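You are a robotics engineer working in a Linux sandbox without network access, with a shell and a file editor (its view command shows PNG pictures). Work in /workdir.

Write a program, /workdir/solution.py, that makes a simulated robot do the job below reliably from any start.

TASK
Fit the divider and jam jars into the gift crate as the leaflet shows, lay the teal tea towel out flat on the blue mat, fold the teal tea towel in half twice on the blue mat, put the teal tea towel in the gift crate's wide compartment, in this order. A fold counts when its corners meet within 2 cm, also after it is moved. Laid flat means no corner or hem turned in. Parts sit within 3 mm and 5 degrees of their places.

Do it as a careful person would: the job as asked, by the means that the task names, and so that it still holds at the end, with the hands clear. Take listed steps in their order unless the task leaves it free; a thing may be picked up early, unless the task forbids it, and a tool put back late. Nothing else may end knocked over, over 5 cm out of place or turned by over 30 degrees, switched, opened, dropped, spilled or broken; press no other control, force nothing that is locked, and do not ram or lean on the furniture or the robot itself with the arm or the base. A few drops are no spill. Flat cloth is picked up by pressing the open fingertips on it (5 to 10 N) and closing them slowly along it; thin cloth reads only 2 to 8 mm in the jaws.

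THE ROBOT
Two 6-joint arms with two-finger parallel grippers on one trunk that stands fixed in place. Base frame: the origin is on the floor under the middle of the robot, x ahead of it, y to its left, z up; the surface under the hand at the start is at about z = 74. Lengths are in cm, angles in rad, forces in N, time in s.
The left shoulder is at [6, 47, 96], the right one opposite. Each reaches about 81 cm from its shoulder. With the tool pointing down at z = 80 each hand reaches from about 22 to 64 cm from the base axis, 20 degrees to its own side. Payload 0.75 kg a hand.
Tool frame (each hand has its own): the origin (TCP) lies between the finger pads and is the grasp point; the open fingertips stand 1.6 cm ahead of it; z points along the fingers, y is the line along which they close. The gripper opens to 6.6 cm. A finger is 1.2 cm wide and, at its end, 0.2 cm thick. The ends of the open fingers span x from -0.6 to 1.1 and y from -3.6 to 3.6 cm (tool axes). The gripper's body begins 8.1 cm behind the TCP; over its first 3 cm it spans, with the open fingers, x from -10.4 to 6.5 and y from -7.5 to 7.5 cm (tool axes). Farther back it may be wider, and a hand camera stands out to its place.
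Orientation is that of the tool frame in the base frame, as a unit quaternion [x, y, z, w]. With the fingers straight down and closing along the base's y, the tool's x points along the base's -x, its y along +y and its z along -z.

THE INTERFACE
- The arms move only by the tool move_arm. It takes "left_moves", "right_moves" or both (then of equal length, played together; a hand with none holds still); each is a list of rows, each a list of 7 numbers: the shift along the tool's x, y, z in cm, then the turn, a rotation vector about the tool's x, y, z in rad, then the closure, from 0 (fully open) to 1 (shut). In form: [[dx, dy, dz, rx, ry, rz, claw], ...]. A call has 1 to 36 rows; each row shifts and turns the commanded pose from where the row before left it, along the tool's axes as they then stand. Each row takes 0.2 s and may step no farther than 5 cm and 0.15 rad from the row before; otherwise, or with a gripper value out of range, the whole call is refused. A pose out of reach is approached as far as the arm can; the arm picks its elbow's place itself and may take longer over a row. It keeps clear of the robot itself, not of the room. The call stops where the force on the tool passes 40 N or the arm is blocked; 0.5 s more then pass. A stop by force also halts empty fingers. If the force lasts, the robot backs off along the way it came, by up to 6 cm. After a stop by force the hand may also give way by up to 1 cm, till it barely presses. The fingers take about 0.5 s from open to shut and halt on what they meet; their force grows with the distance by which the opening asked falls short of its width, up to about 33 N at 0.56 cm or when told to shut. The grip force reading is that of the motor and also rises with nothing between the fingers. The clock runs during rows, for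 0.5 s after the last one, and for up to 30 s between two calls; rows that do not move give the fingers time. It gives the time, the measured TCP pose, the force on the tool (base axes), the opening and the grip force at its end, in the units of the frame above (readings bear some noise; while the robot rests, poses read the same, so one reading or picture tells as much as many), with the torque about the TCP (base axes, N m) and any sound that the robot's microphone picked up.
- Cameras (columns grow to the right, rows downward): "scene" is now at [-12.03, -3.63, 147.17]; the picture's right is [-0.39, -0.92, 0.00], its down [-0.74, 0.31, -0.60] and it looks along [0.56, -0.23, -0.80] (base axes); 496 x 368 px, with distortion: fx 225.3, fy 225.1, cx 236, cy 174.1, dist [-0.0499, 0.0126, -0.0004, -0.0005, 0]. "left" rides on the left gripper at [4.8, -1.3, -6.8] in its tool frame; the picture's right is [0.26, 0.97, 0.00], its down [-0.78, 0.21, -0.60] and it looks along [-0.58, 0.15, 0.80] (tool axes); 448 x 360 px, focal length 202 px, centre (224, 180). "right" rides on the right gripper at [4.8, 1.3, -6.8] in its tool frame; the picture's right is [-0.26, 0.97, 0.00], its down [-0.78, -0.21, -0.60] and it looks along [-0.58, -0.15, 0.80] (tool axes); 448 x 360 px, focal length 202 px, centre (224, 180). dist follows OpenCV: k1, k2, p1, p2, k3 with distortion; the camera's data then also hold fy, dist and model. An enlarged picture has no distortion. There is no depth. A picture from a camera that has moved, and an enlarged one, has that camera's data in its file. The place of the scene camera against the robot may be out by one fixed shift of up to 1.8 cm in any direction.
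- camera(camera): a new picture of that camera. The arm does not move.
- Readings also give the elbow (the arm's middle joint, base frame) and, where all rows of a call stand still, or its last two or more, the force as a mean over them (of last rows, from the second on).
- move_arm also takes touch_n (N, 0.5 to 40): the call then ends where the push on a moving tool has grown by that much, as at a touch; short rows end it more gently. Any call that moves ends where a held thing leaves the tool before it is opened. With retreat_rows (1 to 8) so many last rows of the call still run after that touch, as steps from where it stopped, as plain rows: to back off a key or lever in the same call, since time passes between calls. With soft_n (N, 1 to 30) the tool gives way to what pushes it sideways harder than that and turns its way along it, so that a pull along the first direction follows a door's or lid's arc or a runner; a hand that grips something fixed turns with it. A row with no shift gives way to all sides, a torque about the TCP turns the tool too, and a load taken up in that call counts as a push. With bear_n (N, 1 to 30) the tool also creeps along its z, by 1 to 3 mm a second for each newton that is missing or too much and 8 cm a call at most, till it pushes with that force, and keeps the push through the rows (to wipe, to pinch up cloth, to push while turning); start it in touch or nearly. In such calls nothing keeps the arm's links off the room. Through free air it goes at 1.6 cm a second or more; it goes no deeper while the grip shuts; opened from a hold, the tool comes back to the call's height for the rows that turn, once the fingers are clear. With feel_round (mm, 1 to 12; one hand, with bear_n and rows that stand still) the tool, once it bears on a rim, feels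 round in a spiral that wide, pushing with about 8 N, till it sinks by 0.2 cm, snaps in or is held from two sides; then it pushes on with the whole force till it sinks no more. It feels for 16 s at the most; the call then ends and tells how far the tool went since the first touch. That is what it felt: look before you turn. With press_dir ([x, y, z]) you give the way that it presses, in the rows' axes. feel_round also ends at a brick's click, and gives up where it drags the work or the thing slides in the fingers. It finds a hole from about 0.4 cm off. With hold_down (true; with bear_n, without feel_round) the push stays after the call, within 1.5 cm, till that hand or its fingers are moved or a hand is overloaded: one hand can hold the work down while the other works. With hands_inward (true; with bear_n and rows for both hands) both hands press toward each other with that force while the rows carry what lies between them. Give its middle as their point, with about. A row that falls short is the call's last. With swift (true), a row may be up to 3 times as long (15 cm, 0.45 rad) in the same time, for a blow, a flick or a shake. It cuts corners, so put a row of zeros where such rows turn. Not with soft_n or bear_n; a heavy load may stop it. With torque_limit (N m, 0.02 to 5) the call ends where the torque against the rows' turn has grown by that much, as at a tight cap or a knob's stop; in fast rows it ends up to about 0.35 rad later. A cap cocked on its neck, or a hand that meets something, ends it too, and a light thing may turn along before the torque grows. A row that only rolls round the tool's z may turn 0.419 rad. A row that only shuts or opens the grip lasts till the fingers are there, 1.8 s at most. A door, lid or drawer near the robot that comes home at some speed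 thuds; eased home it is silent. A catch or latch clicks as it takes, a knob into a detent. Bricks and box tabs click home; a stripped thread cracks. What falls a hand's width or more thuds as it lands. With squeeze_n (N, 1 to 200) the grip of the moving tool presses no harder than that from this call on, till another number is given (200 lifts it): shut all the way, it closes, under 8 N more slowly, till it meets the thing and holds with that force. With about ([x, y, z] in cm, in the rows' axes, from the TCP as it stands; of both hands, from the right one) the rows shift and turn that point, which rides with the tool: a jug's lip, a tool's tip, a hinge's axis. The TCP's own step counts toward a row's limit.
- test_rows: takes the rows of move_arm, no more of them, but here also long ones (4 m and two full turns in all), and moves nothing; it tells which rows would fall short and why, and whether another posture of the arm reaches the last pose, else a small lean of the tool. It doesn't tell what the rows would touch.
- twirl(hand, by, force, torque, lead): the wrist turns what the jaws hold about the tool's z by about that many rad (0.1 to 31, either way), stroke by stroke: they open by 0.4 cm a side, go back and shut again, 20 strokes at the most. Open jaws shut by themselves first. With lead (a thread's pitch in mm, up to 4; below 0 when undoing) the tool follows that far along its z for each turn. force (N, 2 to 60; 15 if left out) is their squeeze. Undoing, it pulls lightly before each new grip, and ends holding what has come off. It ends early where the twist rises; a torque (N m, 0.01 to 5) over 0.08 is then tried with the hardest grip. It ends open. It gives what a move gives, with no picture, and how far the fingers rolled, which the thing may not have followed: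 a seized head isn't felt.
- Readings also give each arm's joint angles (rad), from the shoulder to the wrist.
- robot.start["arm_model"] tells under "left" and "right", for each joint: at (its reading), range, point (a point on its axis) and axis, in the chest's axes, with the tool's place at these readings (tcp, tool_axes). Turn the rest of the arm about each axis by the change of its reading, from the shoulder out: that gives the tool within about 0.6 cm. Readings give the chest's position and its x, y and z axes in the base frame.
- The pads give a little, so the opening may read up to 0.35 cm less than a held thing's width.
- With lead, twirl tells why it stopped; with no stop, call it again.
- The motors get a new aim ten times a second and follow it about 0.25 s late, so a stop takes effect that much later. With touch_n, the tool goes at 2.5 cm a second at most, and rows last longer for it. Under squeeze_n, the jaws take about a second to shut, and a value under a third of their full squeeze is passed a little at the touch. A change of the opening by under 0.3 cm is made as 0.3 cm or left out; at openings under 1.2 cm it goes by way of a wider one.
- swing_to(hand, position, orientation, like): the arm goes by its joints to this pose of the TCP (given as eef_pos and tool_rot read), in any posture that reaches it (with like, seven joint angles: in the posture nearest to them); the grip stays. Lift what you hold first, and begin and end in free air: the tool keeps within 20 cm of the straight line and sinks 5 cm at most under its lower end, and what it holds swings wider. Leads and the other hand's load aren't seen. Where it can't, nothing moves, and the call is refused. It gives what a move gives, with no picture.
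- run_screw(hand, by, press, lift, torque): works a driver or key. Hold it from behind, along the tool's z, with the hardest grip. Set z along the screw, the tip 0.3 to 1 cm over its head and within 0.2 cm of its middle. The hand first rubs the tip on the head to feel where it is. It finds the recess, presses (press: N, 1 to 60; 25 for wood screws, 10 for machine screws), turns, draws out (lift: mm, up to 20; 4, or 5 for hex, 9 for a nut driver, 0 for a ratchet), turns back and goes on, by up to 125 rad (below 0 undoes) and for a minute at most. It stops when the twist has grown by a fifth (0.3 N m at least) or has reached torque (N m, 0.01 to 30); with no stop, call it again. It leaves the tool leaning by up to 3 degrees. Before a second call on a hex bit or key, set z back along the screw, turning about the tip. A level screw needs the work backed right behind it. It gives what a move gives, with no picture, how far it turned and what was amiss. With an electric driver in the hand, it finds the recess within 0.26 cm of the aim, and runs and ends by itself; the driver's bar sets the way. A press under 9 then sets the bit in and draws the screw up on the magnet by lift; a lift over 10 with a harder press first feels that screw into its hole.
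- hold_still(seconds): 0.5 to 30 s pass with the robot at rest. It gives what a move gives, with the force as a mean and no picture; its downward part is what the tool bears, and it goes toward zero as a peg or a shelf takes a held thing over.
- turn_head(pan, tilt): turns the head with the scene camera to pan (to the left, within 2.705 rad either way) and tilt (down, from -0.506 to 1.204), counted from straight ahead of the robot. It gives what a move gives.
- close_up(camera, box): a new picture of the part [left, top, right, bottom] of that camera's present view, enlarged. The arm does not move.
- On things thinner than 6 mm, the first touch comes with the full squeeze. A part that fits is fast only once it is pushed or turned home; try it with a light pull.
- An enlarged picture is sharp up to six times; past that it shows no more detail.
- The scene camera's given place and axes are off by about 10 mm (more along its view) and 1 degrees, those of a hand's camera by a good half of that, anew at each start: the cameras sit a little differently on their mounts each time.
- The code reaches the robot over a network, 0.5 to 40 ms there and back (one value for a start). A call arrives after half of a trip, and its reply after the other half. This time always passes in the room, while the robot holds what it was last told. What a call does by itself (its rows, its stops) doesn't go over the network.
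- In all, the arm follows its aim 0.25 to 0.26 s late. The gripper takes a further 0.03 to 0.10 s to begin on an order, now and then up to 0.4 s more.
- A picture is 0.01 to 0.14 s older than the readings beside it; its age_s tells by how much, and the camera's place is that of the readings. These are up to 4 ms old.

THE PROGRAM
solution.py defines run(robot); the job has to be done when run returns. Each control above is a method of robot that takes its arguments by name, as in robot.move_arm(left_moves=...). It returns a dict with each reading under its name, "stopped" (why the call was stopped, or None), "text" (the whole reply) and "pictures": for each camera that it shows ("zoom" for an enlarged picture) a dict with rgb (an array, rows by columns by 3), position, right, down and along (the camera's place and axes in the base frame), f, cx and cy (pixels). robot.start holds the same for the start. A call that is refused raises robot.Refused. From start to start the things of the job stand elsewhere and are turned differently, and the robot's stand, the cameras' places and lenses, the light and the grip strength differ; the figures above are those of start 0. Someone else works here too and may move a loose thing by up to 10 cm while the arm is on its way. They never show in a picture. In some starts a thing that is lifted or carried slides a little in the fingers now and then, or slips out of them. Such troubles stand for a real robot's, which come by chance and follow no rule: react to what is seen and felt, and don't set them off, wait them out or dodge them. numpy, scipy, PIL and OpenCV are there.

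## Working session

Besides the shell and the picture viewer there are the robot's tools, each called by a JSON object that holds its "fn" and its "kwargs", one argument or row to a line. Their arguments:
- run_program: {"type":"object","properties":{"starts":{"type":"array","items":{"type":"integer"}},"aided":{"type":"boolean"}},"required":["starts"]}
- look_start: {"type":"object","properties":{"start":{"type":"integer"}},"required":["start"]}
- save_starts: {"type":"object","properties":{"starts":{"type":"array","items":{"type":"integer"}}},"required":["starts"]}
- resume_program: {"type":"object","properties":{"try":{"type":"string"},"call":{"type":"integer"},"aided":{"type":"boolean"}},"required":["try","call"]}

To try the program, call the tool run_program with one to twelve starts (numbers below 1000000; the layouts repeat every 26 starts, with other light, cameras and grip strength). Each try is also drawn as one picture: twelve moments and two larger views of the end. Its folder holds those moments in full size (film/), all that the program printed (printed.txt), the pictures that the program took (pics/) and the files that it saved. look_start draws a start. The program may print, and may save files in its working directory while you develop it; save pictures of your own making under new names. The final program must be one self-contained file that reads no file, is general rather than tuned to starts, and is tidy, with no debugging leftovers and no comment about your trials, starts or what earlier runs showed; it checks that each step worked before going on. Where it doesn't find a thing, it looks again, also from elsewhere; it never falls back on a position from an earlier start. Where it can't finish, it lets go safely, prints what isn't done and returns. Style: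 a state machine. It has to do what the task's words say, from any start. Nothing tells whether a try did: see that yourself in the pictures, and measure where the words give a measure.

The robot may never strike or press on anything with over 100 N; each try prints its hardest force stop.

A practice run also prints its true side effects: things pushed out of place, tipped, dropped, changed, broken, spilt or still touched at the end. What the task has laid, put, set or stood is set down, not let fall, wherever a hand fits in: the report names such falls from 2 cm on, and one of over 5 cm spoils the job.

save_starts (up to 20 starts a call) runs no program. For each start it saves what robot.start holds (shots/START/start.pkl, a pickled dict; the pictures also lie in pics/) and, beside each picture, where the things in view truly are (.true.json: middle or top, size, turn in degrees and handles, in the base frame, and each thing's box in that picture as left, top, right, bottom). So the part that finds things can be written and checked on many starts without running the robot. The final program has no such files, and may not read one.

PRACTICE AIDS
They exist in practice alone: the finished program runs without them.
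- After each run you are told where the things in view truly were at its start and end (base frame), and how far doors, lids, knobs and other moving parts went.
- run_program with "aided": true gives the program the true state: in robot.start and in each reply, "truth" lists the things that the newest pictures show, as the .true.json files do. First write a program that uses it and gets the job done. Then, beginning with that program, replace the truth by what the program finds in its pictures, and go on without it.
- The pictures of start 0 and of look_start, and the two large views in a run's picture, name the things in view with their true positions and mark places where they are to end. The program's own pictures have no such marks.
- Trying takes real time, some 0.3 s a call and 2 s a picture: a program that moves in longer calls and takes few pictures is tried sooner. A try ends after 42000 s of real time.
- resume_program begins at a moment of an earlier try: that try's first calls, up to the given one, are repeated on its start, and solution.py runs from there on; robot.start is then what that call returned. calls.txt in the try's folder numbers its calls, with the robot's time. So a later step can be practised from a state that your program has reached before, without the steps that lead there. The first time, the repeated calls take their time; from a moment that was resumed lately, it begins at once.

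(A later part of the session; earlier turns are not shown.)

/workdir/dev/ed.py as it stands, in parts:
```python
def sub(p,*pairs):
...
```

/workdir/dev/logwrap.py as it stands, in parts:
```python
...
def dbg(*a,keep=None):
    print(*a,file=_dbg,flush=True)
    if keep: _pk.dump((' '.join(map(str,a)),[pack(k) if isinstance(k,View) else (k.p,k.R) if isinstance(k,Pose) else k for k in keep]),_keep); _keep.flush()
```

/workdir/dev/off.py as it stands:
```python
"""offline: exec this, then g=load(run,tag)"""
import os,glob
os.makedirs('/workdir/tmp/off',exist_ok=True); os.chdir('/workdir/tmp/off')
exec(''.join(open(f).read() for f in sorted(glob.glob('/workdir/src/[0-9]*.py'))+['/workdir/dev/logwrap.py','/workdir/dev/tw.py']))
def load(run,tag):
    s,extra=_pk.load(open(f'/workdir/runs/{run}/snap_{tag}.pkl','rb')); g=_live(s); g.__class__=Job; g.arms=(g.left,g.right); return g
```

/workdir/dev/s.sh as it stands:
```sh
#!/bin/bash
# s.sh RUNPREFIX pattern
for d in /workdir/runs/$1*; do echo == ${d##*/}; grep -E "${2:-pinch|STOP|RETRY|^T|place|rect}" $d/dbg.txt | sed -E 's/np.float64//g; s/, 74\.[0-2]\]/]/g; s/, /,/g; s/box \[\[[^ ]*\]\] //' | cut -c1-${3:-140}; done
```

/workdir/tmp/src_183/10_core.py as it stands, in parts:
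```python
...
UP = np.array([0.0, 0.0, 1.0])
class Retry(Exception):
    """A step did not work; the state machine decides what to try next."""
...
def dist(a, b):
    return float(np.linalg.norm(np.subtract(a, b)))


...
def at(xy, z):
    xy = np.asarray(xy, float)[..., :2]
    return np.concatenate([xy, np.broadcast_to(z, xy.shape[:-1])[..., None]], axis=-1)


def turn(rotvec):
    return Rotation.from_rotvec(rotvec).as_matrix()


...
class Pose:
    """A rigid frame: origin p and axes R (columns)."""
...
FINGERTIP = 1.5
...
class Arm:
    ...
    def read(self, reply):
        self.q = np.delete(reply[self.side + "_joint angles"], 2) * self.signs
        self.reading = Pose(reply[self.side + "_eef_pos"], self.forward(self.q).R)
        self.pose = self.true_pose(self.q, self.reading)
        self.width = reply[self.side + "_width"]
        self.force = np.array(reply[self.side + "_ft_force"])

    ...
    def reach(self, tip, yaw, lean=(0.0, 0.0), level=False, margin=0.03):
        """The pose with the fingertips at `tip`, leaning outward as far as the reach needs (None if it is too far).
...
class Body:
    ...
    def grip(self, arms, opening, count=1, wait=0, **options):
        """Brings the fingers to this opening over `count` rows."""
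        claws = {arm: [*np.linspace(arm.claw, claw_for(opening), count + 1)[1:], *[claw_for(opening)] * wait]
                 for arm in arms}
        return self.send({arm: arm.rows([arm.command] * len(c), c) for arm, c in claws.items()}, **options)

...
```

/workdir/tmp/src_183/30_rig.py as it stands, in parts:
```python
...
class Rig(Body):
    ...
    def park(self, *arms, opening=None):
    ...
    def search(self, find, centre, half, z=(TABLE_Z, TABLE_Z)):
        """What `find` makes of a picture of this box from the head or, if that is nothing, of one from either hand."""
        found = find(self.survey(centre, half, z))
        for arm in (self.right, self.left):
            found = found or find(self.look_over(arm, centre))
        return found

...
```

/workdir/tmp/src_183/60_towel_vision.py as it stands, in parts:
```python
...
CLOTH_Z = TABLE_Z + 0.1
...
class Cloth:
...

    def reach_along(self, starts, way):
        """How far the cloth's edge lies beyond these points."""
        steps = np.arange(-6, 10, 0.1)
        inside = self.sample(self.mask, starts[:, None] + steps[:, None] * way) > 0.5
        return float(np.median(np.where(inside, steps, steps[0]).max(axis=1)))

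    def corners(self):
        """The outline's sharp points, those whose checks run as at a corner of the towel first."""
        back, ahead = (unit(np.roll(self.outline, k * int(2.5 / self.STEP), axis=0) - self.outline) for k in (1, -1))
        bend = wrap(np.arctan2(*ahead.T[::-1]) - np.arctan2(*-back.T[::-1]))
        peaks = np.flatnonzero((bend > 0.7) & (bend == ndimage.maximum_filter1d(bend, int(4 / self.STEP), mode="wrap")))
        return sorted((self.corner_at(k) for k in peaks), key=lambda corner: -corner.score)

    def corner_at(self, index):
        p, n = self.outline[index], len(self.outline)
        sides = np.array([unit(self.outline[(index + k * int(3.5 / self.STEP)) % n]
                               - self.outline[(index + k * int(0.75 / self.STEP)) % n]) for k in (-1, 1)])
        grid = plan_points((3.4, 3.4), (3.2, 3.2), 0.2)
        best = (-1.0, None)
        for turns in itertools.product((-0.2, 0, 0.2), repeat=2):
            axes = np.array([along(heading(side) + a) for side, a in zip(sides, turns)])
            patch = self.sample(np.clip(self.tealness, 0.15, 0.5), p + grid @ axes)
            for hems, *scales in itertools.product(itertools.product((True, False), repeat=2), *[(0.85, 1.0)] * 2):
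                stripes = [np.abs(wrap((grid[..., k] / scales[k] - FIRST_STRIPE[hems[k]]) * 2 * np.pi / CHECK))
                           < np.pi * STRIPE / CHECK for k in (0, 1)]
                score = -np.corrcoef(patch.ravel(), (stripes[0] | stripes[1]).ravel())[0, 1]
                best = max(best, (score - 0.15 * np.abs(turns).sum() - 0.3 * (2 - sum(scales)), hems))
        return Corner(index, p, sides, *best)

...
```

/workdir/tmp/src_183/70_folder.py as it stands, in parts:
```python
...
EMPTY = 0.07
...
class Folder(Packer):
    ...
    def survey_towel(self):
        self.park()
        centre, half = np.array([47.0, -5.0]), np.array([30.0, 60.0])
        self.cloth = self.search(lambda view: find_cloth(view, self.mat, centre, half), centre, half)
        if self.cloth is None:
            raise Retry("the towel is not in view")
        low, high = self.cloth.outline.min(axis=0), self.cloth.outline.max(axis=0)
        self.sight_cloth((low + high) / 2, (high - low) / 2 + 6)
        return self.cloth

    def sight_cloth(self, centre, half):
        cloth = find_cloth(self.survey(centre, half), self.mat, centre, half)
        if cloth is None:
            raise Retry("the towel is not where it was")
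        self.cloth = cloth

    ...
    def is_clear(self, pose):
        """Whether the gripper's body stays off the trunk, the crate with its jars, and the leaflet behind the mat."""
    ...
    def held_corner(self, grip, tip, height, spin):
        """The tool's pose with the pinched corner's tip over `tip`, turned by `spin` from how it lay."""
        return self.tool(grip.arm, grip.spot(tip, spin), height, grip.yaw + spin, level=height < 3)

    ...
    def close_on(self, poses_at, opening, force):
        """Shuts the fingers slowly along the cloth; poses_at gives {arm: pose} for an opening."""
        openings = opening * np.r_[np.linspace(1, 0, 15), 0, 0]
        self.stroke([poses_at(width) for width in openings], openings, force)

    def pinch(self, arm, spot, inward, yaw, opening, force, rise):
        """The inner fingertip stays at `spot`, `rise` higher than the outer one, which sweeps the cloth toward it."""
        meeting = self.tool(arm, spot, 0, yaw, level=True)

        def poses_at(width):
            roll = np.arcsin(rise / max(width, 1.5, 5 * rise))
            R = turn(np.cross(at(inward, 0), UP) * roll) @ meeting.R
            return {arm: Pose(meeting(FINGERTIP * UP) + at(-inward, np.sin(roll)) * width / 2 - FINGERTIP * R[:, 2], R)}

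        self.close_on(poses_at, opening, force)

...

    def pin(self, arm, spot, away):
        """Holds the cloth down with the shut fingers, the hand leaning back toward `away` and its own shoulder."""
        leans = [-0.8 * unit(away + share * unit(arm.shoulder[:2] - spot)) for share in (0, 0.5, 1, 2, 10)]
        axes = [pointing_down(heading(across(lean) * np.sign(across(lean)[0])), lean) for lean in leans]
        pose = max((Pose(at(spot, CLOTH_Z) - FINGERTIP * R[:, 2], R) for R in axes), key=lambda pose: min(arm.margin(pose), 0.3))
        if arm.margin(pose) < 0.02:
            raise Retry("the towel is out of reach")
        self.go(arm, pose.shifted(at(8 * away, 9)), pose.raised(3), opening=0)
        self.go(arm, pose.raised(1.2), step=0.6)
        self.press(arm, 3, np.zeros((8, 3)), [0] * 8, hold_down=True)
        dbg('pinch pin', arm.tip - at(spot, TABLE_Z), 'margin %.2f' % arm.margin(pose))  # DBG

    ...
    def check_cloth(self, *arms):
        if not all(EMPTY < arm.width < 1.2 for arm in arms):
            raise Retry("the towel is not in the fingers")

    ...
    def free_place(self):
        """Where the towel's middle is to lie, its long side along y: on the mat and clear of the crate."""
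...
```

View /workdir/tmp/m.png

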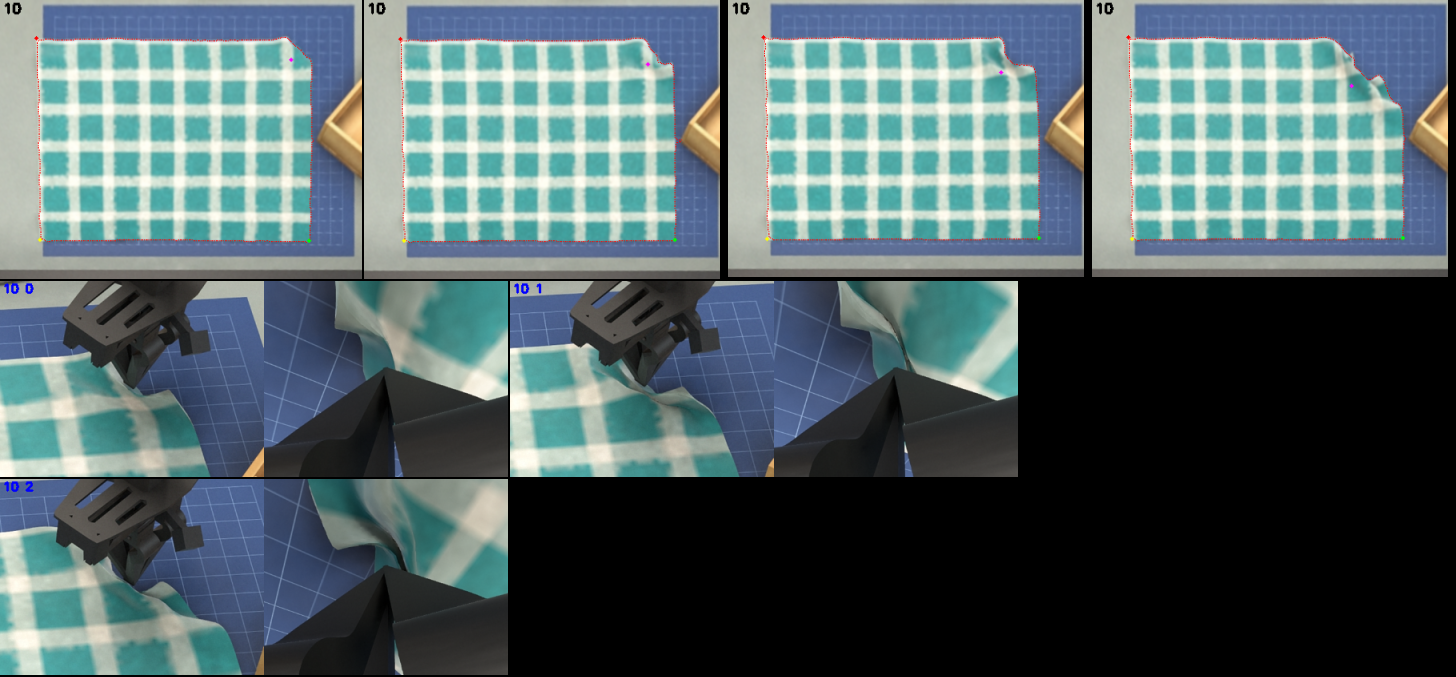

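```bash
cd /workdir && grep -E "^T.* hang" runs/168_start10/dbg.txt | cut -c1-270; ls runs/168_start10/pics | grep -E "^(249|217)"; python3 - <<'E'
import cv2,numpy as np
a=cv2.imread('/workdir/runs/168_start10/pics/249_zoom.png'); cv2.imwrite('/workdir/tmp/m.png',cv2.resize(a,None,fx=1.6,fy=1.6))
E
grep -E "^T.* see" runs/115_start6/dbg.txt | cut -c1-170
```

```text
T 217 hang w 0.21 0.18 top 107.4 open 0.18 box [[23.4, 19.8, 104.5], [17.9, -21.1, 89.7], [27.2, -19.1, 104.4], [24.4, 19.8, 103.4]] [[24.4, 19.8, 103.4], [24.7, 19.0, 76.6], [17.5, -18.6, 78.2], [23.7, -21.6, 105.2]] gaps []
T 249 hang w 0.24 0.24 top 106.5 open 0.1 box [[64.8, 19.7, 79.7], [61.9, 20.0, 105.3], [62.1, -25.8, 106.0], [64.6, -25.5, 80.0]] [[64.5, 19.9, 76.3], [62.8, 19.5, 102.4], [63.3, -25.8, 103.0], [62.5, -23.9, 78.1]] gaps []
T 281 hang w 0.24 0.24 top 106.8 open 0.1 box [[65.1, 19.7, 79.7], [61.9, 20.1, 105.5], [62.2, -25.8, 106.1], [65.1, -25.4, 80.3]] [[65.0, 19.8, 76.4], [62.4, 19.7, 102.5], [62.7, -25.6, 103.0], [62.9, -24.0, 78.4]] gaps []
T 313 hang w 0.24 0.24 top 106.7 open 0.1 box [[65.0, 19.8, 80.0], [61.9, 19.9, 105.7], [62.2, -25.9, 106.1], [65.2, -25.4, 80.2]] [[64.9, 19.9, 76.7], [62.4, 19.5, 102.7], [63.3, -25.8, 103.0], [63.0, -24.0, 78.3]] gaps []
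T 345 hang w 0.24 0.24 top 106.7 open 0.09 box [[64.7, 20.1, 80.0], [61.7, 20.2, 105.7], [62.1, -25.8, 106.0], [64.5, -25.3, 80.1]] [[64.5, 20.2, 76.7], [62.3, 19.7, 102.7], [62.3, -25.6, 102.9], [62.4, -23.7, 78.2]] gaps []
249_zoom.json
249_zoom.png
T 169 see w 6.6 5.31 top 79.3 open 0.37 [[56.6, 5.7, 74.1], [67.7, 18.8, 74.1], [27.4, 21.1, 74.1], [35.4, 11.0, 74.1]] gaps [12.9]
T 200 see w 6.04 5.97 top 74.7 open 0.98 [[62.4, 17.6, 74.1], [30.6, 16.1, 74.1], [29.3, -27.6, 74.1], [62.6, -27.3, 74.1]] gaps []
T 231 see w 6.04 6.04 top 75.0 open 1.0 [[61.5, 17.9, 74.1], [30.4, 16.7, 74.1], [28.9, -27.1, 74.1], [62.4, -26.7, 74.1]] gaps []
T 262 see w 6.01 6.04 top 74.7 open 1.0 [[62.9, 17.9, 74.1], [31.3, 17.1, 74.1], [29.0, -26.7, 74.1], [62.4, -27.2, 74.1]] gaps []
T 293 see w 6.04 6.04 top 75.9 open 0.94 [[62.3, 17.0, 74.1], [30.7, 16.2, 74.1], [29.3, -27.4, 74.1], [62.7, -26.9, 74.1]] gaps []
T 324 see w 6.01 6.04 top 76.1 open 0.95 [[61.7, 17.5, 74.1], [29.9, 15.8, 74.1], [29.2, -28.1, 74.1], [62.5, -26.9, 74.1]] gaps []
```

View /workdir/tmp/m.png

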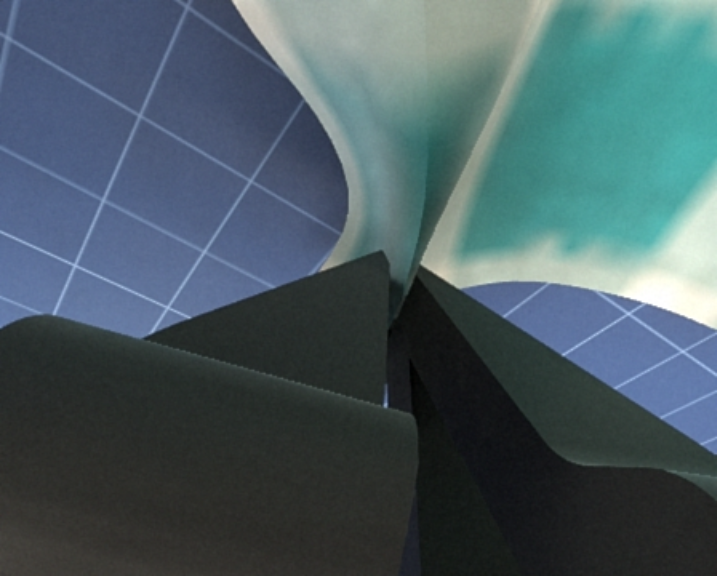

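```bash
cd /workdir && python3 - <<'E'
exec(open('/workdir/dev/ed.py').read())
sub('src/70_folder.py',
(('''    def pinch(self, arm, spot''','''    def pin(self'''),
'''    def pinch(self, grip):
        """The inner fingertip stays put, a hair higher than the outer one, which sweeps the corner toward it."""
        meeting = self.held_corner(grip, grip.tip, 0, 0)

        def poses_at(width):
            roll = 0.05 / max(width, 1.5)
            R = turn(np.cross(at(grip.inward, 0), UP) * roll) @ meeting.R
            return {grip.arm: Pose(meeting(FINGERTIP * UP) + at(-grip.inward, roll) * width / 2 - FINGERTIP * R[:, 2], R)}

        self.close_on(poses_at, grip.bite, 5)
        return grip.arm.width > EMPTY

    def pinch_corner(self, grip):
        """A pinch that misses may shift the corner, so it is looked for again before a wider one."""
        for grip.bite in grip.bite + np.array([0, 1.5, 0.7]):
            if self.pinch(grip):
                break
            self.park(grip.arm)
            self.sight_cloth(*self.cloth.surroundings())
            grip.tip = self.cloth.tip_near(grip.tip, grip.inward)
        self.check_cloth(grip.arm)

'''),
('''        low, high = self.cloth.outline.min(axis=0), self.cloth.outline.max(axis=0)
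        self.sight_cloth((low + high) / 2, (high - low) / 2 + 6)
''','''        self.sight_cloth(*self.cloth.surroundings())
'''))
sub('src/70_folder.py',('self.cloth.tip_near(grip.tip, grip.inward)','self.cloth.corner_near(grip.tip).p'))
sub('src/60_towel_vision.py',
('''    def reach_along(self''','''    def surroundings(self):
        """The middle and half size of a box around the cloth."""
        low, high = self.outline.min(axis=0), self.outline.max(axis=0)
        return (low + high) / 2, (high - low) / 2 + 6

    def reach_along(self'''),
('''    def corner_at(self, index):''','''    def corner_near(self, xy):
        corner = min(self.corners(), key=lambda corner: dist(corner.p, xy), default=None)
        if corner is None or dist(corner.p, xy) > 5:
            raise Retry("a corner of the towel is not where it was")
        return corner

    def corner_at(self, index):'''))
E
bash dev/mk.sh full dev/tw.py; cat dev/full.py; grep -c "pinch.* 0.0 " runs/168*/dbg.txt
```

```text
def run(robot):
    Job(_Log(robot)).work()
runs/168_start0/dbg.txt:0
runs/168_start1/dbg.txt:0
runs/168_start10/dbg.txt:1
runs/168_start11/dbg.txt:0
runs/168_start12/dbg.txt:0
runs/168_start2/dbg.txt:0
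runs/168_start3/dbg.txt:0
runs/168_start4/dbg.txt:0
runs/168_start5/dbg.txt:0
runs/168_start6/dbg.txt:0
runs/168_start7/dbg.txt:0
runs/168_start8/dbg.txt:0
```

{"fn": "run_program", "kwargs": {
  "starts": [9,13,14,15,16,17,18,19,20,21,22,23],
  "aided": true
}}

```text
start 9: the program ran to its end; ended at 490 s after 327 calls; force stops 0; side effects: none; picture: runs/185_start9/film.png
truly, at the start (base frame, cm): crate divider middle [49.2, -46.9, 77.0], turned 24.0 degrees; strawberry jam jar middle [58.2, -38.0, 78.0], turned 24.0 degrees; quince jam jar middle [50.5, -36.7, 78.0], turned 24.0 degrees; gooseberry jam jar middle [61.8, -46.2, 78.0], turned 24.0 degrees; rhubarb jam jar middle [57.6, -52.8, 78.0], turned 24.0 degrees; blackberry jam jar middle [54.1, -44.8, 78.0], turned 24.0 degrees; teal tea towel middle [41.4, 19.9, 75.4], its own corners [[53.7, 6.3, 74.1], [62.3, 21.1, 74.1], [22.2, 16.3, 74.1], [31.5, 7.5, 74.1]], 37% lying open; blue mat top [45.0, -7.0, 74.0], turned -90.0 degrees; gift crate's wide compartment top [54.8, -44.5, 74.6], turned 24.0 degrees; gift crate middle [51.5, -45.9, 76.1], turned 24.0 degrees
truly, at the end (base frame, cm): crate divider middle [44.5, -49.1, 77.0], turned 24.0 degrees; strawberry jam jar middle [45.4, -60.2, 78.0], turned 28.0 degrees; quince jam jar middle [43.3, -55.3, 78.0], turned 24.0 degrees; gooseberry jam jar middle [41.2, -50.4, 78.0], turned 24.0 degrees; rhubarb jam jar middle [39.1, -45.7, 78.0], turned 24.0 degrees; blackberry jam jar middle [36.9, -40.9, 78.0], turned 24.0 degrees; teal tea towel middle [54.3, -45.0, 74.9], its own corners [[52.7, -57.9, 75.1], [53.1, -58.1, 75.1], [52.2, -58.3, 74.8], [51.7, -58.2, 74.7]], 27% lying open; blue mat top [45.0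, -7.0, 74.0], turned -90.0 degrees; gift crate's wide compartment top [54.6, -44.5, 74.6], turned 24.0 degrees; gift crate middle [51.3, -46.0, 76.1], turned 24.0 degrees
Done.

start 13: the program ran to its end; ended at 502 s after 324 calls; force stops 0; side effects: none; picture: runs/185_start13/film.png
truly, at the start (base frame, cm): crate divider middle [54.7, -46.2, 77.0], turned -107.0 degrees; strawberry jam jar middle [55.6, -58.8, 78.0], turned -107.0 degrees; quince jam jar middle [61.6, -53.9, 78.0], turned -107.0 degrees; gooseberry jam jar middle [47.0, -56.2, 78.0], turned -107.0 degrees; rhubarb jam jar middle [44.8, -48.7, 78.0], turned -107.0 degrees; blackberry jam jar middle [53.2, -51.3, 78.0], turned -107.0 degrees; teal tea towel middle [46.6, 18.7, 75.5], its own corners [[54.0, 2.1, 74.1], [66.9, 13.4, 74.1], [27.3, 21.6, 74.1], [33.4, 10.0, 74.1]], 37% lying open; blue mat top [45.0, -7.0, 74.0], turned -90.0 degrees; gift crate's wide compartment top [53.0, -52.0, 74.6], turned -107.0 degrees; gift crate middle [54.0, -48.6, 76.1], turned -107.0 degrees
truly, at the end (base frame, cm): crate divider middle [56.7, -41.2, 77.0], turned -107.0 degrees; strawberry jam jar middle [47.6, -34.7, 78.0], turned -107.0 degrees; quince jam jar middle [52.5, -36.3, 78.0], turned -107.0 degrees; gooseberry jam jar middle [57.8, -37.8, 78.0], turned -107.0 degrees; rhubarb jam jar middle [62.8, -39.5, 78.0], turned -107.0 degrees; blackberry jam jar middle [67.9, -40.9, 78.0], turned -107.0 degrees; teal tea towel middle [53.9, -52.8, 75.1], its own corners [[63.1, -62.9, 74.9], [62.9, -63.1, 74.8], [61.4, -62.9, 74.9], [61.3, -63.0, 74.7]], 26% lying open; blue mat top [45.0, -7.0, 74.0], turned -90.0 degrees; gift crate's wide compartment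 top [53.3, -51.9, 74.6], turned -107.0 degrees; gift crate middle [54.3, -48.5, 76.1], turned -107.0 degrees
Done.

start 14: the program ran to its end; ended at 369 s after 268 calls; force stops 0; side effects: none; picture: runs/185_start14/film.png
truly, at the start (base frame, cm): crate divider middle [44.6, -43.8, 77.0], turned -80.0 degrees; strawberry jam jar middle [51.0, -54.7, 78.0], turned -80.0 degrees; quince jam jar middle [54.1, -47.6, 78.0], turned -80.0 degrees; gooseberry jam jar middle [42.1, -56.2, 78.0], turned -80.0 degrees; rhubarb jam jar middle [36.8, -50.5, 78.0], turned -80.0 degrees; blackberry jam jar middle [45.5, -49.1, 78.0], turned -80.0 degrees; teal tea towel middle [41.7, 20.7, 75.5], its own corners [[52.9, 6.2, 74.1], [62.7, 20.2, 74.1], [22.3, 18.9, 74.1], [30.9, 9.3, 74.1]], 37% lying open; blue mat top [45.0, -7.0, 74.0], turned -90.0 degrees; gift crate's wide compartment top [45.6, -49.8, 74.6], turned -80.0 degrees; gift crate middle [45.0, -46.3, 76.1], turned -80.0 degrees
truly, at the end (base frame, cm): crate divider middle [43.7, -38.7, 77.0], turned -80.0 degrees; strawberry jam jar middle [32.9, -36.9, 78.0], turned -79.0 degrees; quince jam jar middle [38.0, -36.0, 78.0], turned -80.0 degrees; gooseberry jam jar middle [43.3, -35.2, 78.0], turned -80.0 degrees; rhubarb jam jar middle [48.4, -34.1, 78.0], turned -80.0 degrees; blackberry jam jar middle [53.7, -33.3, 78.0], turned -77.0 degrees; teal tea towel middle [44.9, -5.0, 74.1], its own corners [[61.8, 17.8, 74.1], [28.4, 17.4, 74.1], [28.5, -27.3, 74.1], [61.7, -27.9, 74.1]], 99% lying open; blue mat top [45.0, -7.0, 74.0], turned -90.0 degrees; gift crate's wide compartment top [45.7, -49.6, 74.6], turned -80.0 degrees; gift crate middle [45.1, -46.1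, 76.1], turned -80.0 degrees
place_jars: a part slipped out of the fingers
first_fold: the towel is out of reach
first_fold: the towel is out of reach
first_fold: the towel is out of reach
Not done: fold the towel, fold the towel again, put the towel in the crate

start 15: the program ran to its end; ended at 626 s after 385 calls; force stops 0; side effects: none; picture: runs/185_start15/film.png
truly, at the start (base frame, cm): crate divider middle [51.0, -53.6, 77.0], turned 111.0 degrees; strawberry jam jar middle [42.5, -44.3, 78.0], turned 111.0 degrees; quince jam jar middle [40.9, -51.9, 78.0], turned 111.0 degrees; gooseberry jam jar middle [50.9, -41.0, 78.0], turned 111.0 degrees; rhubarb jam jar middle [57.3, -45.5, 78.0], turned 111.0 degrees; blackberry jam jar middle [49.1, -48.7, 78.0], turned 111.0 degrees; teal tea towel middle [47.2, 18.5, 75.5], its own corners [[54.6, 1.9, 74.1], [67.5, 13.2, 74.1], [27.9, 21.2, 74.1], [34.3, 10.1, 74.1]], 37% lying open; blue mat top [45.0, -7.0, 74.0], turned -90.0 degrees; gift crate's wide compartment top [48.8, -48.0, 74.6], turned 111.0 degrees; gift crate middle [50.1, -51.3, 76.1], turned 111.0 degrees
truly, at the end (base frame, cm): crate divider middle [53.2, -58.7, 77.0], turned 112.0 degrees; strawberry jam jar middle [64.3, -58.2, 78.0], turned 115.0 degrees; quince jam jar middle [59.3, -60.0, 78.0], turned 115.0 degrees; gooseberry jam jar middle [54.2, -61.9, 78.0], turned 112.0 degrees; rhubarb jam jar middle [49.3, -63.9, 78.0], turned 111.0 degrees; blackberry jam jar middle [44.6, -65.9, 78.0], turned 112.0 degrees; teal tea towel middle [37.6, 3.7, 74.4], its own corners [[30.3, -7.5, 74.5], [31.0, -9.1, 74.1], [29.9, -6.7, 74.3], [30.0, -6.4, 74.1]], 26% lying open; blue mat top [45.0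, -7.0, 74.0], turned -90.0 degrees; gift crate's wide compartment top [48.9, -48.3, 74.6], turned 112.0 degrees; gift crate middle [50.3, -51.6, 76.1], turned 112.0 degrees
spread: the towel is not in the fingers
spread: the towel is not in the fingers
spread: the towel is not in the fingers
Not done: fold the towel again, put the towel in the crate

start 16: the program ran to its end; ended at 592 s after 386 calls; force stops 0; side effects: none; picture: runs/185_start16/film.png
truly, at the start (base frame, cm): crate divider middle [47.0, -41.7, 77.0], turned -99.0 degrees; strawberry jam jar middle [49.7, -54.1, 78.0], turned -99.0 degrees; quince jam jar middle [54.9, -48.3, 78.0], turned -99.0 degrees; gooseberry jam jar middle [40.8, -52.7, 78.0], turned -99.0 degrees; rhubarb jam jar middle [37.5, -45.7, 78.0], turned -99.0 degrees; blackberry jam jar middle [46.2, -47.0, 78.0], turned -99.0 degrees; teal tea towel middle [42.2, 23.7, 75.5], its own corners [[54.1, 9.9, 74.1], [63.2, 24.4, 74.1], [23.0, 20.7, 74.1], [32.5, 12.0, 74.1]], 37% lying open; blue mat top [40.0, -2.0, 74.0], turned -90.0 degrees; gift crate's wide compartment top [46.1, -47.7, 74.6], turned -99.0 degrees; gift crate middle [46.6, -44.2, 76.1], turned -99.0 degrees
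truly, at the end (base frame, cm): crate divider middle [47.6, -36.5, 77.0], turned -98.0 degrees; strawberry jam jar middle [37.9, -31.3, 78.0], turned -98.0 degrees; quince jam jar middle [43.1, -32.2, 78.0], turned -99.0 degrees; gooseberry jam jar middle [48.4, -32.8, 78.0], turned -98.0 degrees; rhubarb jam jar middle [53.4, -33.8, 78.0], turned -98.0 degrees; blackberry jam jar middle [58.9, -34.5, 78.0], turned -99.0 degrees; teal tea towel middle [46.8, -47.6, 75.1], its own corners [[56.5, -55.9, 76.9], [58.0, -55.1, 75.1], [56.3, -56.4, 74.9], [56.4, -56.5, 74.7]], 25% lying open; blue mat top [40.0, -2.0, 74.0], turned -90.0 degrees; gift crate's wide compartment top [46.1, -47.4, 74.6], turned -98.0 degrees; gift crate middle [46.6, -43.9, 76.1], turned -98.0 degrees
second_fold: the fingers missed a layer of the towel
Done.

start 17: the program ran to its end; ended at 590 s after 394 calls; force stops 0; side effects: none; picture: runs/185_start17/film.png
truly, at the start (base frame, cm): crate divider middle [43.0, -48.0, 77.0], turned -90.0 degrees; strawberry jam jar middle [47.5, -59.8, 78.0], turned -90.0 degrees; quince jam jar middle [51.8, -53.3, 78.0], turned -90.0 degrees; gooseberry jam jar middle [38.5, -59.8, 78.0], turned -90.0 degrees; rhubarb jam jar middle [34.2, -53.3, 78.0], turned -90.0 degrees; blackberry jam jar middle [43.0, -53.3, 78.0], turned -90.0 degrees; teal tea towel middle [42.7, 16.1, 75.4], its own corners [[50.3, -0.6, 74.1], [63.0, 10.9, 74.1], [23.4, 18.5, 74.1], [29.5, 7.2, 74.1]], 37% lying open; blue mat top [45.0, -7.0, 74.0], turned -90.0 degrees; gift crate's wide compartment top [43.0, -54.1, 74.6], turned -90.0 degrees; gift crate middle [43.0, -50.5, 76.1], turned -90.0 degrees
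truly, at the end (base frame, cm): crate divider middle [43.0, -42.8, 77.0], turned -90.0 degrees; strawberry jam jar middle [32.6, -39.1, 78.0], turned -90.0 degrees; quince jam jar middle [37.9, -39.2, 78.0], turned -90.0 degrees; gooseberry jam jar middle [43.1, -39.1, 78.0], turned -90.0 degrees; rhubarb jam jar middle [48.3, -39.1, 78.0], turned -90.0 degrees; blackberry jam jar middle [53.6, -39.2, 78.0], turned -90.0 degrees; teal tea towel middle [38.1, -2.3, 74.4], its own corners [[31.1, -14.5, 74.3], [30.8, -14.6, 74.1], [30.1, -11.9, 74.1], [29.0, -10.3, 74.1]], 27% lying open; blue mat top [45.0, -7.0, 74.0], turned -90.0 degrees; gift crate's wide compartment top [43.1, -53.9, 74.6], turned -90.0 degrees; gift crate middle [43.1, -50.3, 76.1], turned -90.0 degrees
put_away: the fingers missed a layer of the towel
put_away: the fingers missed a layer of the towel
Not done: put the towel in the crate

start 18: the program ran to its end; ended at 355 s after 261 calls; force stops 0; side effects: none; picture: runs/185_start18/film.png
truly, at the start (base frame, cm): crate divider middle [49.2, -42.7, 77.0], turned -95.0 degrees; strawberry jam jar middle [52.7, -54.8, 78.0], turned -95.0 degrees; quince jam jar middle [57.5, -48.7, 78.0], turned -95.0 degrees; gooseberry jam jar middle [43.7, -54.1, 78.0], turned -95.0 degrees; rhubarb jam jar middle [40.0, -47.3, 78.0], turned -95.0 degrees; blackberry jam jar middle [48.8, -48.0, 78.0], turned -95.0 degrees; teal tea towel middle [46.9, 21.2, 75.5], its own corners [[58.9, 7.4, 74.1], [67.8, 22.0, 74.1], [27.6, 18.2, 74.1], [37.3, 9.4, 74.1]], 37% lying open; blue mat top [45.0, -7.0, 74.0], turned -90.0 degrees; gift crate's wide compartment top [48.7, -48.8, 74.6], turned -95.0 degrees; gift crate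 middle [49.0, -45.2, 76.1], turned -95.0 degrees
truly, at the end (base frame, cm): crate divider middle [49.4, -37.6, 77.0], turned -94.0 degrees; strawberry jam jar middle [39.3, -33.1, 78.0], turned -95.0 degrees; quince jam jar middle [44.6, -33.6, 78.0], turned -94.0 degrees; gooseberry jam jar middle [49.7, -34.0, 78.0], turned -94.0 degrees; rhubarb jam jar middle [55.2, -34.3, 78.0], turned -94.0 degrees; blackberry jam jar middle [60.5, -34.9, 78.0], turned -94.0 degrees; teal tea towel middle [44.3, -5.1, 74.1], its own corners [[60.7, 17.9, 74.1], [27.3, 17.3, 74.1], [28.6, -27.8, 74.1], [61.9, -27.4, 74.1]], 99% lying open; blue mat top [45.0, -7.0, 74.0], turned -90.0 degrees; gift crate's wide compartment top [48.7, -48.7, 74.6], turned -94.0 degrees; gift crate middle [48.9, -45.1, 76.1], turned -94.0 degrees
first_fold: the towel is out of reach
first_fold: the towel is out of reach
first_fold: the towel is out of reach
Not done: fold the towel, fold the towel again, put the towel in the crate

start 19: the program ran to its end; ended at 510 s after 329 calls; force stops 0; side effects: none; picture: runs/185_start19/film.png
truly, at the start (base frame, cm): crate divider middle [48.2, -49.8, 77.0], turned 139.0 degrees; strawberry jam jar middle [36.3, -45.6, 78.0], turned 139.0 degrees; quince jam jar middle [38.4, -53.1, 78.0], turned 139.0 degrees; gooseberry jam jar middle [42.2, -38.7, 78.0], turned 139.0 degrees; rhubarb jam jar middle [49.9, -39.7, 78.0], turned 139.0 degrees; blackberry jam jar middle [44.2, -46.4, 78.0], turned 139.0 degrees; teal tea towel middle [44.9, 22.9, 75.5], its own corners [[51.4, 5.9, 74.1], [64.9, 16.4, 74.1], [25.8, 26.8, 74.1], [31.7, 15.2, 74.1]], 37% lying open; blue mat top [45.0, -7.0, 74.0], turned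 -90.0 degrees; gift crate's wide compartment top [43.6, -45.9, 74.6], turned 139.0 degrees; gift crate middle [46.3, -48.2, 76.1], turned 139.0 degrees
truly, at the end (base frame, cm): crate divider middle [52.6, -53.5, 77.0], turned 139.0 degrees; strawberry jam jar middle [62.1, -47.8, 78.0], turned 140.0 degrees; quince jam jar middle [58.7, -51.8, 78.0], turned 139.0 degrees; gooseberry jam jar middle [55.1, -55.8, 78.0], turned 139.0 degrees; rhubarb jam jar middle [51.7, -59.8, 78.0], turned 140.0 degrees; blackberry jam jar middle [48.2, -63.9, 78.0], turned 139.0 degrees; teal tea towel middle [43.7, -45.9, 74.9], its own corners [[31.4, -49.7, 75.2], [31.2, -50.5, 75.0], [30.9, -50.1, 74.8], [30.8, -49.6, 74.7]], 27% lying open; blue mat top [45.0, -7.0, 74.0], turned -90.0 degrees; gift crate's wide compartment top [44.0, -46.3, 74.6], turned 139.0 degrees; gift crate middle [46.7, -48.6, 76.1], turned 139.0 degrees
Done.

start 20: the program ran to its end; ended at 345 s after 252 calls; force stops 0; side effects: none; picture: runs/185_start20/film.png
truly, at the start (base frame, cm): crate divider middle [46.2, -43.5, 77.0], turned -104.0 degrees; strawberry jam jar middle [47.7, -56.0, 78.0], turned -104.0 degrees; quince jam jar middle [53.4, -50.8, 78.0], turned -104.0 degrees; gooseberry jam jar middle [39.0, -53.8, 78.0], turned -104.0 degrees; rhubarb jam jar middle [36.4, -46.5, 78.0], turned -104.0 degrees; blackberry jam jar middle [44.9, -48.6, 78.0], turned -104.0 degrees; teal tea towel middle [41.5, 23.2, 75.5], its own corners [[53.9, 9.8, 74.1], [62.4, 24.6, 74.1], [22.3, 19.5, 74.1], [32.1, 11.0, 74.1]], 37% lying open; blue mat top [40.0, -7.0, 74.0], turned -90.0 degrees; gift crate's wide compartment top [44.7, -49.4, 74.6],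 turned -104.0 degrees; gift crate middle [45.6, -45.9, 76.1], turned -104.0 degrees
truly, at the end (base frame, cm): crate divider middle [47.4, -38.3, 77.0], turned -104.0 degrees; strawberry jam jar middle [38.2, -32.3, 78.0], turned -104.0 degrees; quince jam jar middle [43.3, -33.6, 78.0], turned -102.0 degrees; gooseberry jam jar middle [48.4, -34.9, 78.0], turned -104.0 degrees; rhubarb jam jar middle [53.6, -36.2, 78.0], turned -100.0 degrees; blackberry jam jar middle [58.7, -37.5, 78.0], turned -104.0 degrees; teal tea towel middle [43.4, -5.0, 74.1], its own corners [[60.1, 18.0, 74.1], [26.7, 17.6, 74.1], [27.3, -27.4, 74.1], [60.5, -27.6, 74.1]], 100% lying open; blue mat top [40.0, -7.0, 74.0], turned -90.0 degrees; gift crate's wide compartment top [44.8, -49.1, 74.6], turned -104.0 degrees; gift crate middle [45.7, -45.6, 76.1], turned -104.0 degrees
first_fold: the towel is out of reach
first_fold: the towel is out of reach
first_fold: the towel is out of reach
Not done: fold the towel, fold the towel again, put the towel in the crate

start 21: the program ran to its end; ended at 465 s after 322 calls; force stops 0; side effects: none; picture: runs/185_start21/film.png
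truly, at the start (base frame, cm): crate divider middle [43.0, -38.0, 77.0], turned -90.0 degrees; strawberry jam jar middle [47.5, -49.8, 78.0], turned -90.0 degrees; quince jam jar middle [51.8, -43.3, 78.0], turned -90.0 degrees; gooseberry jam jar middle [38.5, -49.8, 78.0], turned -90.0 degrees; rhubarb jam jar middle [34.2, -43.3, 78.0], turned -90.0 degrees; blackberry jam jar middle [43.0, -43.3, 78.0], turned -90.0 degrees; teal tea towel middle [45.4, 29.4, 75.5], its own corners [[58.3, 16.5, 74.1], [66.2, 31.7, 74.1], [26.4, 24.9, 74.1], [36.3, 16.7, 74.1]], 37% lying open; blue mat top [45.0, 3.0, 74.0], turned -90.0 degrees; gift crate's wide compartment top [43.0, -44.1, 74.6], turned -90.0 degrees; gift crate middle [43.0, -40.5, 76.1], turned -90.0 degrees
truly, at the end (base frame, cm): crate divider middle [42.7, -32.7, 77.0], turned -90.0 degrees; strawberry jam jar middle [32.1, -29.1, 78.0], turned -90.0 degrees; quince jam jar middle [37.4, -29.1, 78.0], turned -89.0 degrees; gooseberry jam jar middle [42.8, -29.0, 78.0], turned -89.0 degrees; rhubarb jam jar middle [48.1, -29.0, 78.0], turned -90.0 degrees; blackberry jam jar middle [53.5, -28.9, 78.0], turned -90.0 degrees; teal tea towel middle [37.9, 4.2, 74.2], its own corners [[30.6, 27.2, 74.1], [30.5, 27.0, 74.3], [30.0, -18.1, 74.3], [30.1, -18.2, 74.1]], 51% lying open; blue mat top [45.0, 3.0, 74.0], turned -90.0 degrees; gift crate's wide compartment top [42.9, -43.8, 74.6], turned -90.0 degrees; gift crate middle [42.9, -40.3, 76.1], turned -90.0 degrees
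second_fold: the towel is out of reach
second_fold: the towel is out of reach
second_fold: the towel is out of reach
second_fold: the towel is out of reach
Not done: fold the towel again, put the towel in the crate

start 22: the program ran to its end; ended at 512 s after 335 calls; force stops 0; side effects: none; picture: runs/185_start22/film.png
truly, at the start (base frame, cm): crate divider middle [41.5, -48.3, 77.0], turned 91.0 degrees; strawberry jam jar middle [36.9, -36.6, 78.0], turned 91.0 degrees; quince jam jar middle [32.7, -43.1, 78.0], turned 91.0 degrees; gooseberry jam jar middle [45.9, -36.4, 78.0], turned 91.0 degrees; rhubarb jam jar middle [50.3, -42.9, 78.0], turned 91.0 degrees; blackberry jam jar middle [41.5, -43.0, 78.0], turned 91.0 degrees; teal tea towel middle [42.3, 21.4, 75.4], its own corners [[56.6, 10.0, 74.1], [62.8, 26.0, 74.1], [23.8, 15.1, 74.1], [35.0, 8.0, 74.1]], 37% lying open; blue mat top [45.0, -7.0, 74.0], turned -90.0 degrees; gift crate middle [41.5, -45.8, 76.1], turned 91.0 degrees
truly, at the end (base frame, cm): crate divider middle [41.5, -53.7, 77.0], turned 91.0 degrees; strawberry jam jar middle [52.3, -57.1, 78.0], turned 91.0 degrees; quince jam jar middle [47.0, -57.3, 78.0], turned 91.0 degrees; gooseberry jam jar middle [41.6, -57.4, 78.0], turned 91.0 degrees; rhubarb jam jar middle [36.4, -57.3, 78.0], turned 91.0 degrees; blackberry jam jar middle [31.2, -57.6, 78.0], turned 90.0 degrees; teal tea towel middle [41.2, -43.1, 75.0], its own corners [[52.7, -50.4, 74.9], [52.8, -50.4, 74.7], [51.0, -51.1, 74.9], [51.0, -51.2, 74.7]], 25% lying open; blue mat top [45.0, -7.0, 74.0], turned -90.0 degrees; gift crate's wide compartment top [41.5, -42.6, 74.6], turned 91.0 degrees; gift crate middle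 [41.5, -46.2, 76.1], turned 91.0 degrees
Done.

start 23: the program ran to its end; ended at 343 s after 240 calls; force stops 0; side effects: none; picture: runs/185_start23/film.png
truly, at the start (base frame, cm): crate divider middle [44.0, -45.0, 77.0], turned -161.0 degrees; strawberry jam jar middle [34.3, -53.1, 78.0], turned -161.0 degrees; quince jam jar middle [41.8, -55.0, 78.0], turned -161.0 degrees; gooseberry jam jar middle [31.3, -44.6, 78.0], turned -161.0 degrees; rhubarb jam jar middle [36.1, -38.4, 78.0], turned -161.0 degrees; blackberry jam jar middle [39.0, -46.7, 78.0], turned -161.0 degrees; teal tea towel middle [42.6, 23.1, 75.5], its own corners [[54.6, 9.4, 74.1], [63.5, 24.1, 74.1], [23.3, 19.9, 74.1], [32.6, 11.1, 74.1]], 37% lying open; blue mat top [45.0, -7.0, 74.0], turned -90.0 degrees; gift crate's wide compartment top [38.2, -47.0, 74.6], turned -161.0 degrees; gift crate middle [41.6, -45.8, 76.1], turned -161.0 degrees
truly, at the end (base frame, cm): crate divider middle [49.3, -43.4, 77.0], turned -161.0 degrees; strawberry jam jar middle [49.3, -32.3, 78.0], turned -161.0 degrees; quince jam jar middle [50.7, -37.3, 78.0], turned -161.0 degrees; gooseberry jam jar middle [52.4, -42.3, 78.0], turned -161.0 degrees; rhubarb jam jar middle [54.3, -47.3, 78.0], turned -161.0 degrees; blackberry jam jar middle [56.0, -52.3, 78.0], turned -161.0 degrees; teal tea towel middle [44.7, -4.7, 74.1], its own corners [[61.5, 18.0, 74.1], [28.1, 18.0, 74.1], [28.6, -27.2, 74.1], [61.8, -27.3, 74.1]], 100% lying open; blue mat top [45.0, -7.0, 74.0], turned -90.0 degrees; gift crate's wide compartment top [38.6, -47.1, 74.6], turned -161.0 degrees; gift crate middle [42.0, -45.9, 76.1], turned -161.0 degrees
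first_fold: the towel is out of reach
first_fold: the towel is out of reach
first_fold: the towel is out of reach
Not done: fold the towel, fold the towel again, put the towel in the crate
```

```bash
cd /workdir; bash dev/s.sh 185 'RETRY|STOP|SLIP|SLIDE|stowed|jar False|seated False|second look' 190; tail -qn1 runs/185*/printed.txt
```

```text
== 185_start13
T 321 stowed w 0.0 2.48 top 77.6 open 0.26 [[63.1,-62.9,74.9],[62.9,-63.1,74.8],[61.4,-62.9,74.9],[61.3,-63.0,74.7]] gaps [0.3,0.2,1.8,1.5,1.7,1.6]
== 185_start14
jar False
jar False
STOP stopped in row 6 (right hand): the held thing left the tool; the commanded pose is now the measured one [0.0]
SLIP [ 9.22  3.93 13.43]
RETRY place_jars a part slipped out of the fingers
RETRY first_fold the towel is out of reach
RETRY first_fold the towel is out of reach
RETRY first_fold the towel is out of reach
== 185_start15
jar False
RETRY spread the towel is not in the fingers
RETRY spread the towel is not in the fingers
RETRY spread the towel is not in the fingers
== 185_start16
jar False
jar False
jar False
jar False
RETRY second_fold the fingers missed a layer of the towel
T 383 stowed w 0.0 2.54 top 78.4 open 0.25 [[56.5,-55.9,76.9],[58.0,-55.1,75.1],[56.3,-56.4,74.9],[56.4,-56.5,74.7]] gaps [2.5,0.2,2.3,2.1,2.1,2.2]
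== 185_start17
jar False
jar False
jar False
jar False
jar False
jar False
RETRY put_away the fingers missed a layer of the towel
RETRY put_away the fingers missed a layer of the towel
== 185_start18
jar False
jar False
jar False
RETRY first_fold the towel is out of reach
RETRY first_fold the towel is out of reach
RETRY first_fold the towel is out of reach
== 185_start19
STOP stopped in row 19 (right hand): the held thing left the tool; the commanded pose is now the measured one [0.92,0.95]
T 326 stowed w 0.0 2.49 top 76.5 open 0.27 [[31.4,-49.7,75.2],[31.2,-50.5,75.0],[30.9,-50.1,74.8],[30.8,-49.6,74.7]] gaps [0.8,0.5,0.8,0.5,0.8,1.0]
== 185_start20
jar False
jar False
RETRY first_fold the towel is out of reach
RETRY first_fold the towel is out of reach
RETRY first_fold the towel is out of reach
== 185_start21
jar False
jar False
RETRY second_fold the towel is out of reach
RETRY second_fold the towel is out of reach
RETRY second_fold the towel is out of reach
RETRY second_fold the towel is out of reach
== 185_start22
jar False
T 332 stowed w 0.0 2.53 top 76.7 open 0.25 [[52.7,-50.4,74.9],[52.8,-50.4,74.7],[51.0,-51.1,74.9],[51.0,-51.2,74.7]] gaps [0.2,0.2,1.9,1.9,1.8,2.0]
== 185_start23
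RETRY first_fold the towel is out of reach
RETRY first_fold the towel is out of reach
RETRY first_fold the towel is out of reach
== 185_start9
STOP stopped in row 19 (right hand): the held thing left the tool; the commanded pose is now the measured one [0.88,1.01]
T 324 stowed w 0.0 2.45 top 76.6 open 0.27 [[52.7,-57.9,75.1],[53.1,-58.1,75.1],[52.2,-58.3,74.8],[51.7,-58.2,74.7]] gaps [0.4,0.5,1.1,1.0,0.7,1.5]
Done.
Not done: fold the towel, fold the towel again, put the towel in the crate
Not done: fold the towel again, put the towel in the crate
Done.
Not done: put the towel in the crate
Not done: fold the towel, fold the towel again, put the towel in the crate
Done.
Not done: fold the towel, fold the towel again, put the towel in the crate
Not done: fold the towel again, put the towel in the crate
Done.
Not done: fold the towel, fold the towel again, put the towel in the crate
Done.
```

```bash
cd /workdir && grep STATE runs/185_start14/dbg.txt | tail -8 | tr '\n' ' '; for s in 18 20 23 21; do grep -E "STATE (first|second)" runs/185_start$s/dbg.txt | head -2 | tr '\n' ' '; done; cat > dev/r1.py <<'E'
exec(open('/workdir/dev/off.py').read())
import re as _re
for s in (14,18,20,23):
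    L=open(f'/workdir/runs/185_start{s}/dbg.txt').read(); n=_re.search(r'STATE first_fold (\d+)',L).group(1)
    g=load(f'185_start{s}',n); print(s,g.mat,g.free_place(),g.crate.p)
    oc=np.array(eval(_re.search(rf'T {n} see .*?(\[\[.*\]\])',L).group(1)))[:,:2]
    right=(oc[2]+oc[3])/2+[0,1.6]
    for flip in(np.pi,0):
        yaw=-np.pi/2+flip
        p=g.right.reach(at(right,CLOTH_Z),yaw,np.zeros(2),True,.08)
        print('  gather',flip,p is not None, p and g.is_clear(p))
        for y in g.free_place()[1]+np.arange(6):
            out=[]
            for x,h,tr in ((24,17.5,0),(24, 15.5, 0), (32.5, 12.5, 0.05), (38.75, 6.5, 0.3), (43, 2.5, 0.5), (45, 0.8, 0.5)):
                for arm,sd,yw in((g.left,1,-np.pi/2),(g.right,-1,yaw)):
                    p=arm.reach(at((x,y+sd*21),CLOTH_Z+h),yw,np.array([-tr,0]),True,.08 if h<1 else .03)
                    out.append('R' if p is None else '.' if g.is_clear(p) else 'C')
            print('    ',y.round(1),''.join(out))
E
python3 dev/r1.py
```

```text
STATE spread 226 STATE check_towel 255 STATE first_fold 258 STATE check_towel 258 STATE first_fold 261 STATE check_towel 261 STATE first_fold 264 STATE check_towel 264 STATE first_fold 251 STATE first_fold 254 STATE first_fold 242 STATE first_fold 245 STATE first_fold 230 STATE first_fold 233 STATE first_fold 249 STATE second_fold 269 14 [45.11 -7.23] [45.   -4.73] [ 45.22 -46.28  73.97]
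  gather 3.141592653589793 True False
     -4.7 ...........C
     -3.7 ...........C
     -2.7 ............
     -1.7 ............
     -0.7 ............
     0.3 ............
  gather 0 True True
     -4.7 ...........C
     -3.7 ...........C
     -2.7 ...........C
     -1.7 ...........C
     -0.7 ...........C
     0.3 ...........C
18 [45.27 -7.08] [45.   -4.58] [ 49.22 -45.21  73.95]
  gather 3.141592653589793 True False
     -4.6 .........C.C
     -3.6 ............
     -2.6 ............
     -1.6 ............
     -0.6 ............
     0.4 ............
  gather 0 True True
     -4.6 ...........C
     -3.6 ...........C
     -2.6 ...........C
     -1.6 ...........C
     -0.6 ...........C
     0.4 ...........C
20 [39.73 -6.84] [42.73 -4.34] [ 45.4  -45.46  73.98]
  gather 3.141592653589793 True False
     -4.3 ............
     -3.3 ............
     -2.3 ............
     -1.3 ............
     -0.3 ............
     0.7 ............
  gather 0 True True
     -4.3 ...........C
     -3.3 ...........C
     -2.3 ...........C
     -1.3 ...........C
     -0.3 ...........C
     0.7 ...........C
23 [45.36 -7.18] [45.   -4.58] [ 42.36 -46.08  73.97]
  gather 3.141592653589793 True False
     -4.6 .........C.C
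     -3.6 .........C.C
     -2.6 .........C.C
     -1.6 .........C.C
     -0.6 ...........C
     0.4 ...........C
  gather 0 True True
     -4.6 ...........C
     -3.6 ...........C
     -2.6 ...........C
     -1.6 ...........C
     -0.6 ...........C
     0.4 ...........C
```

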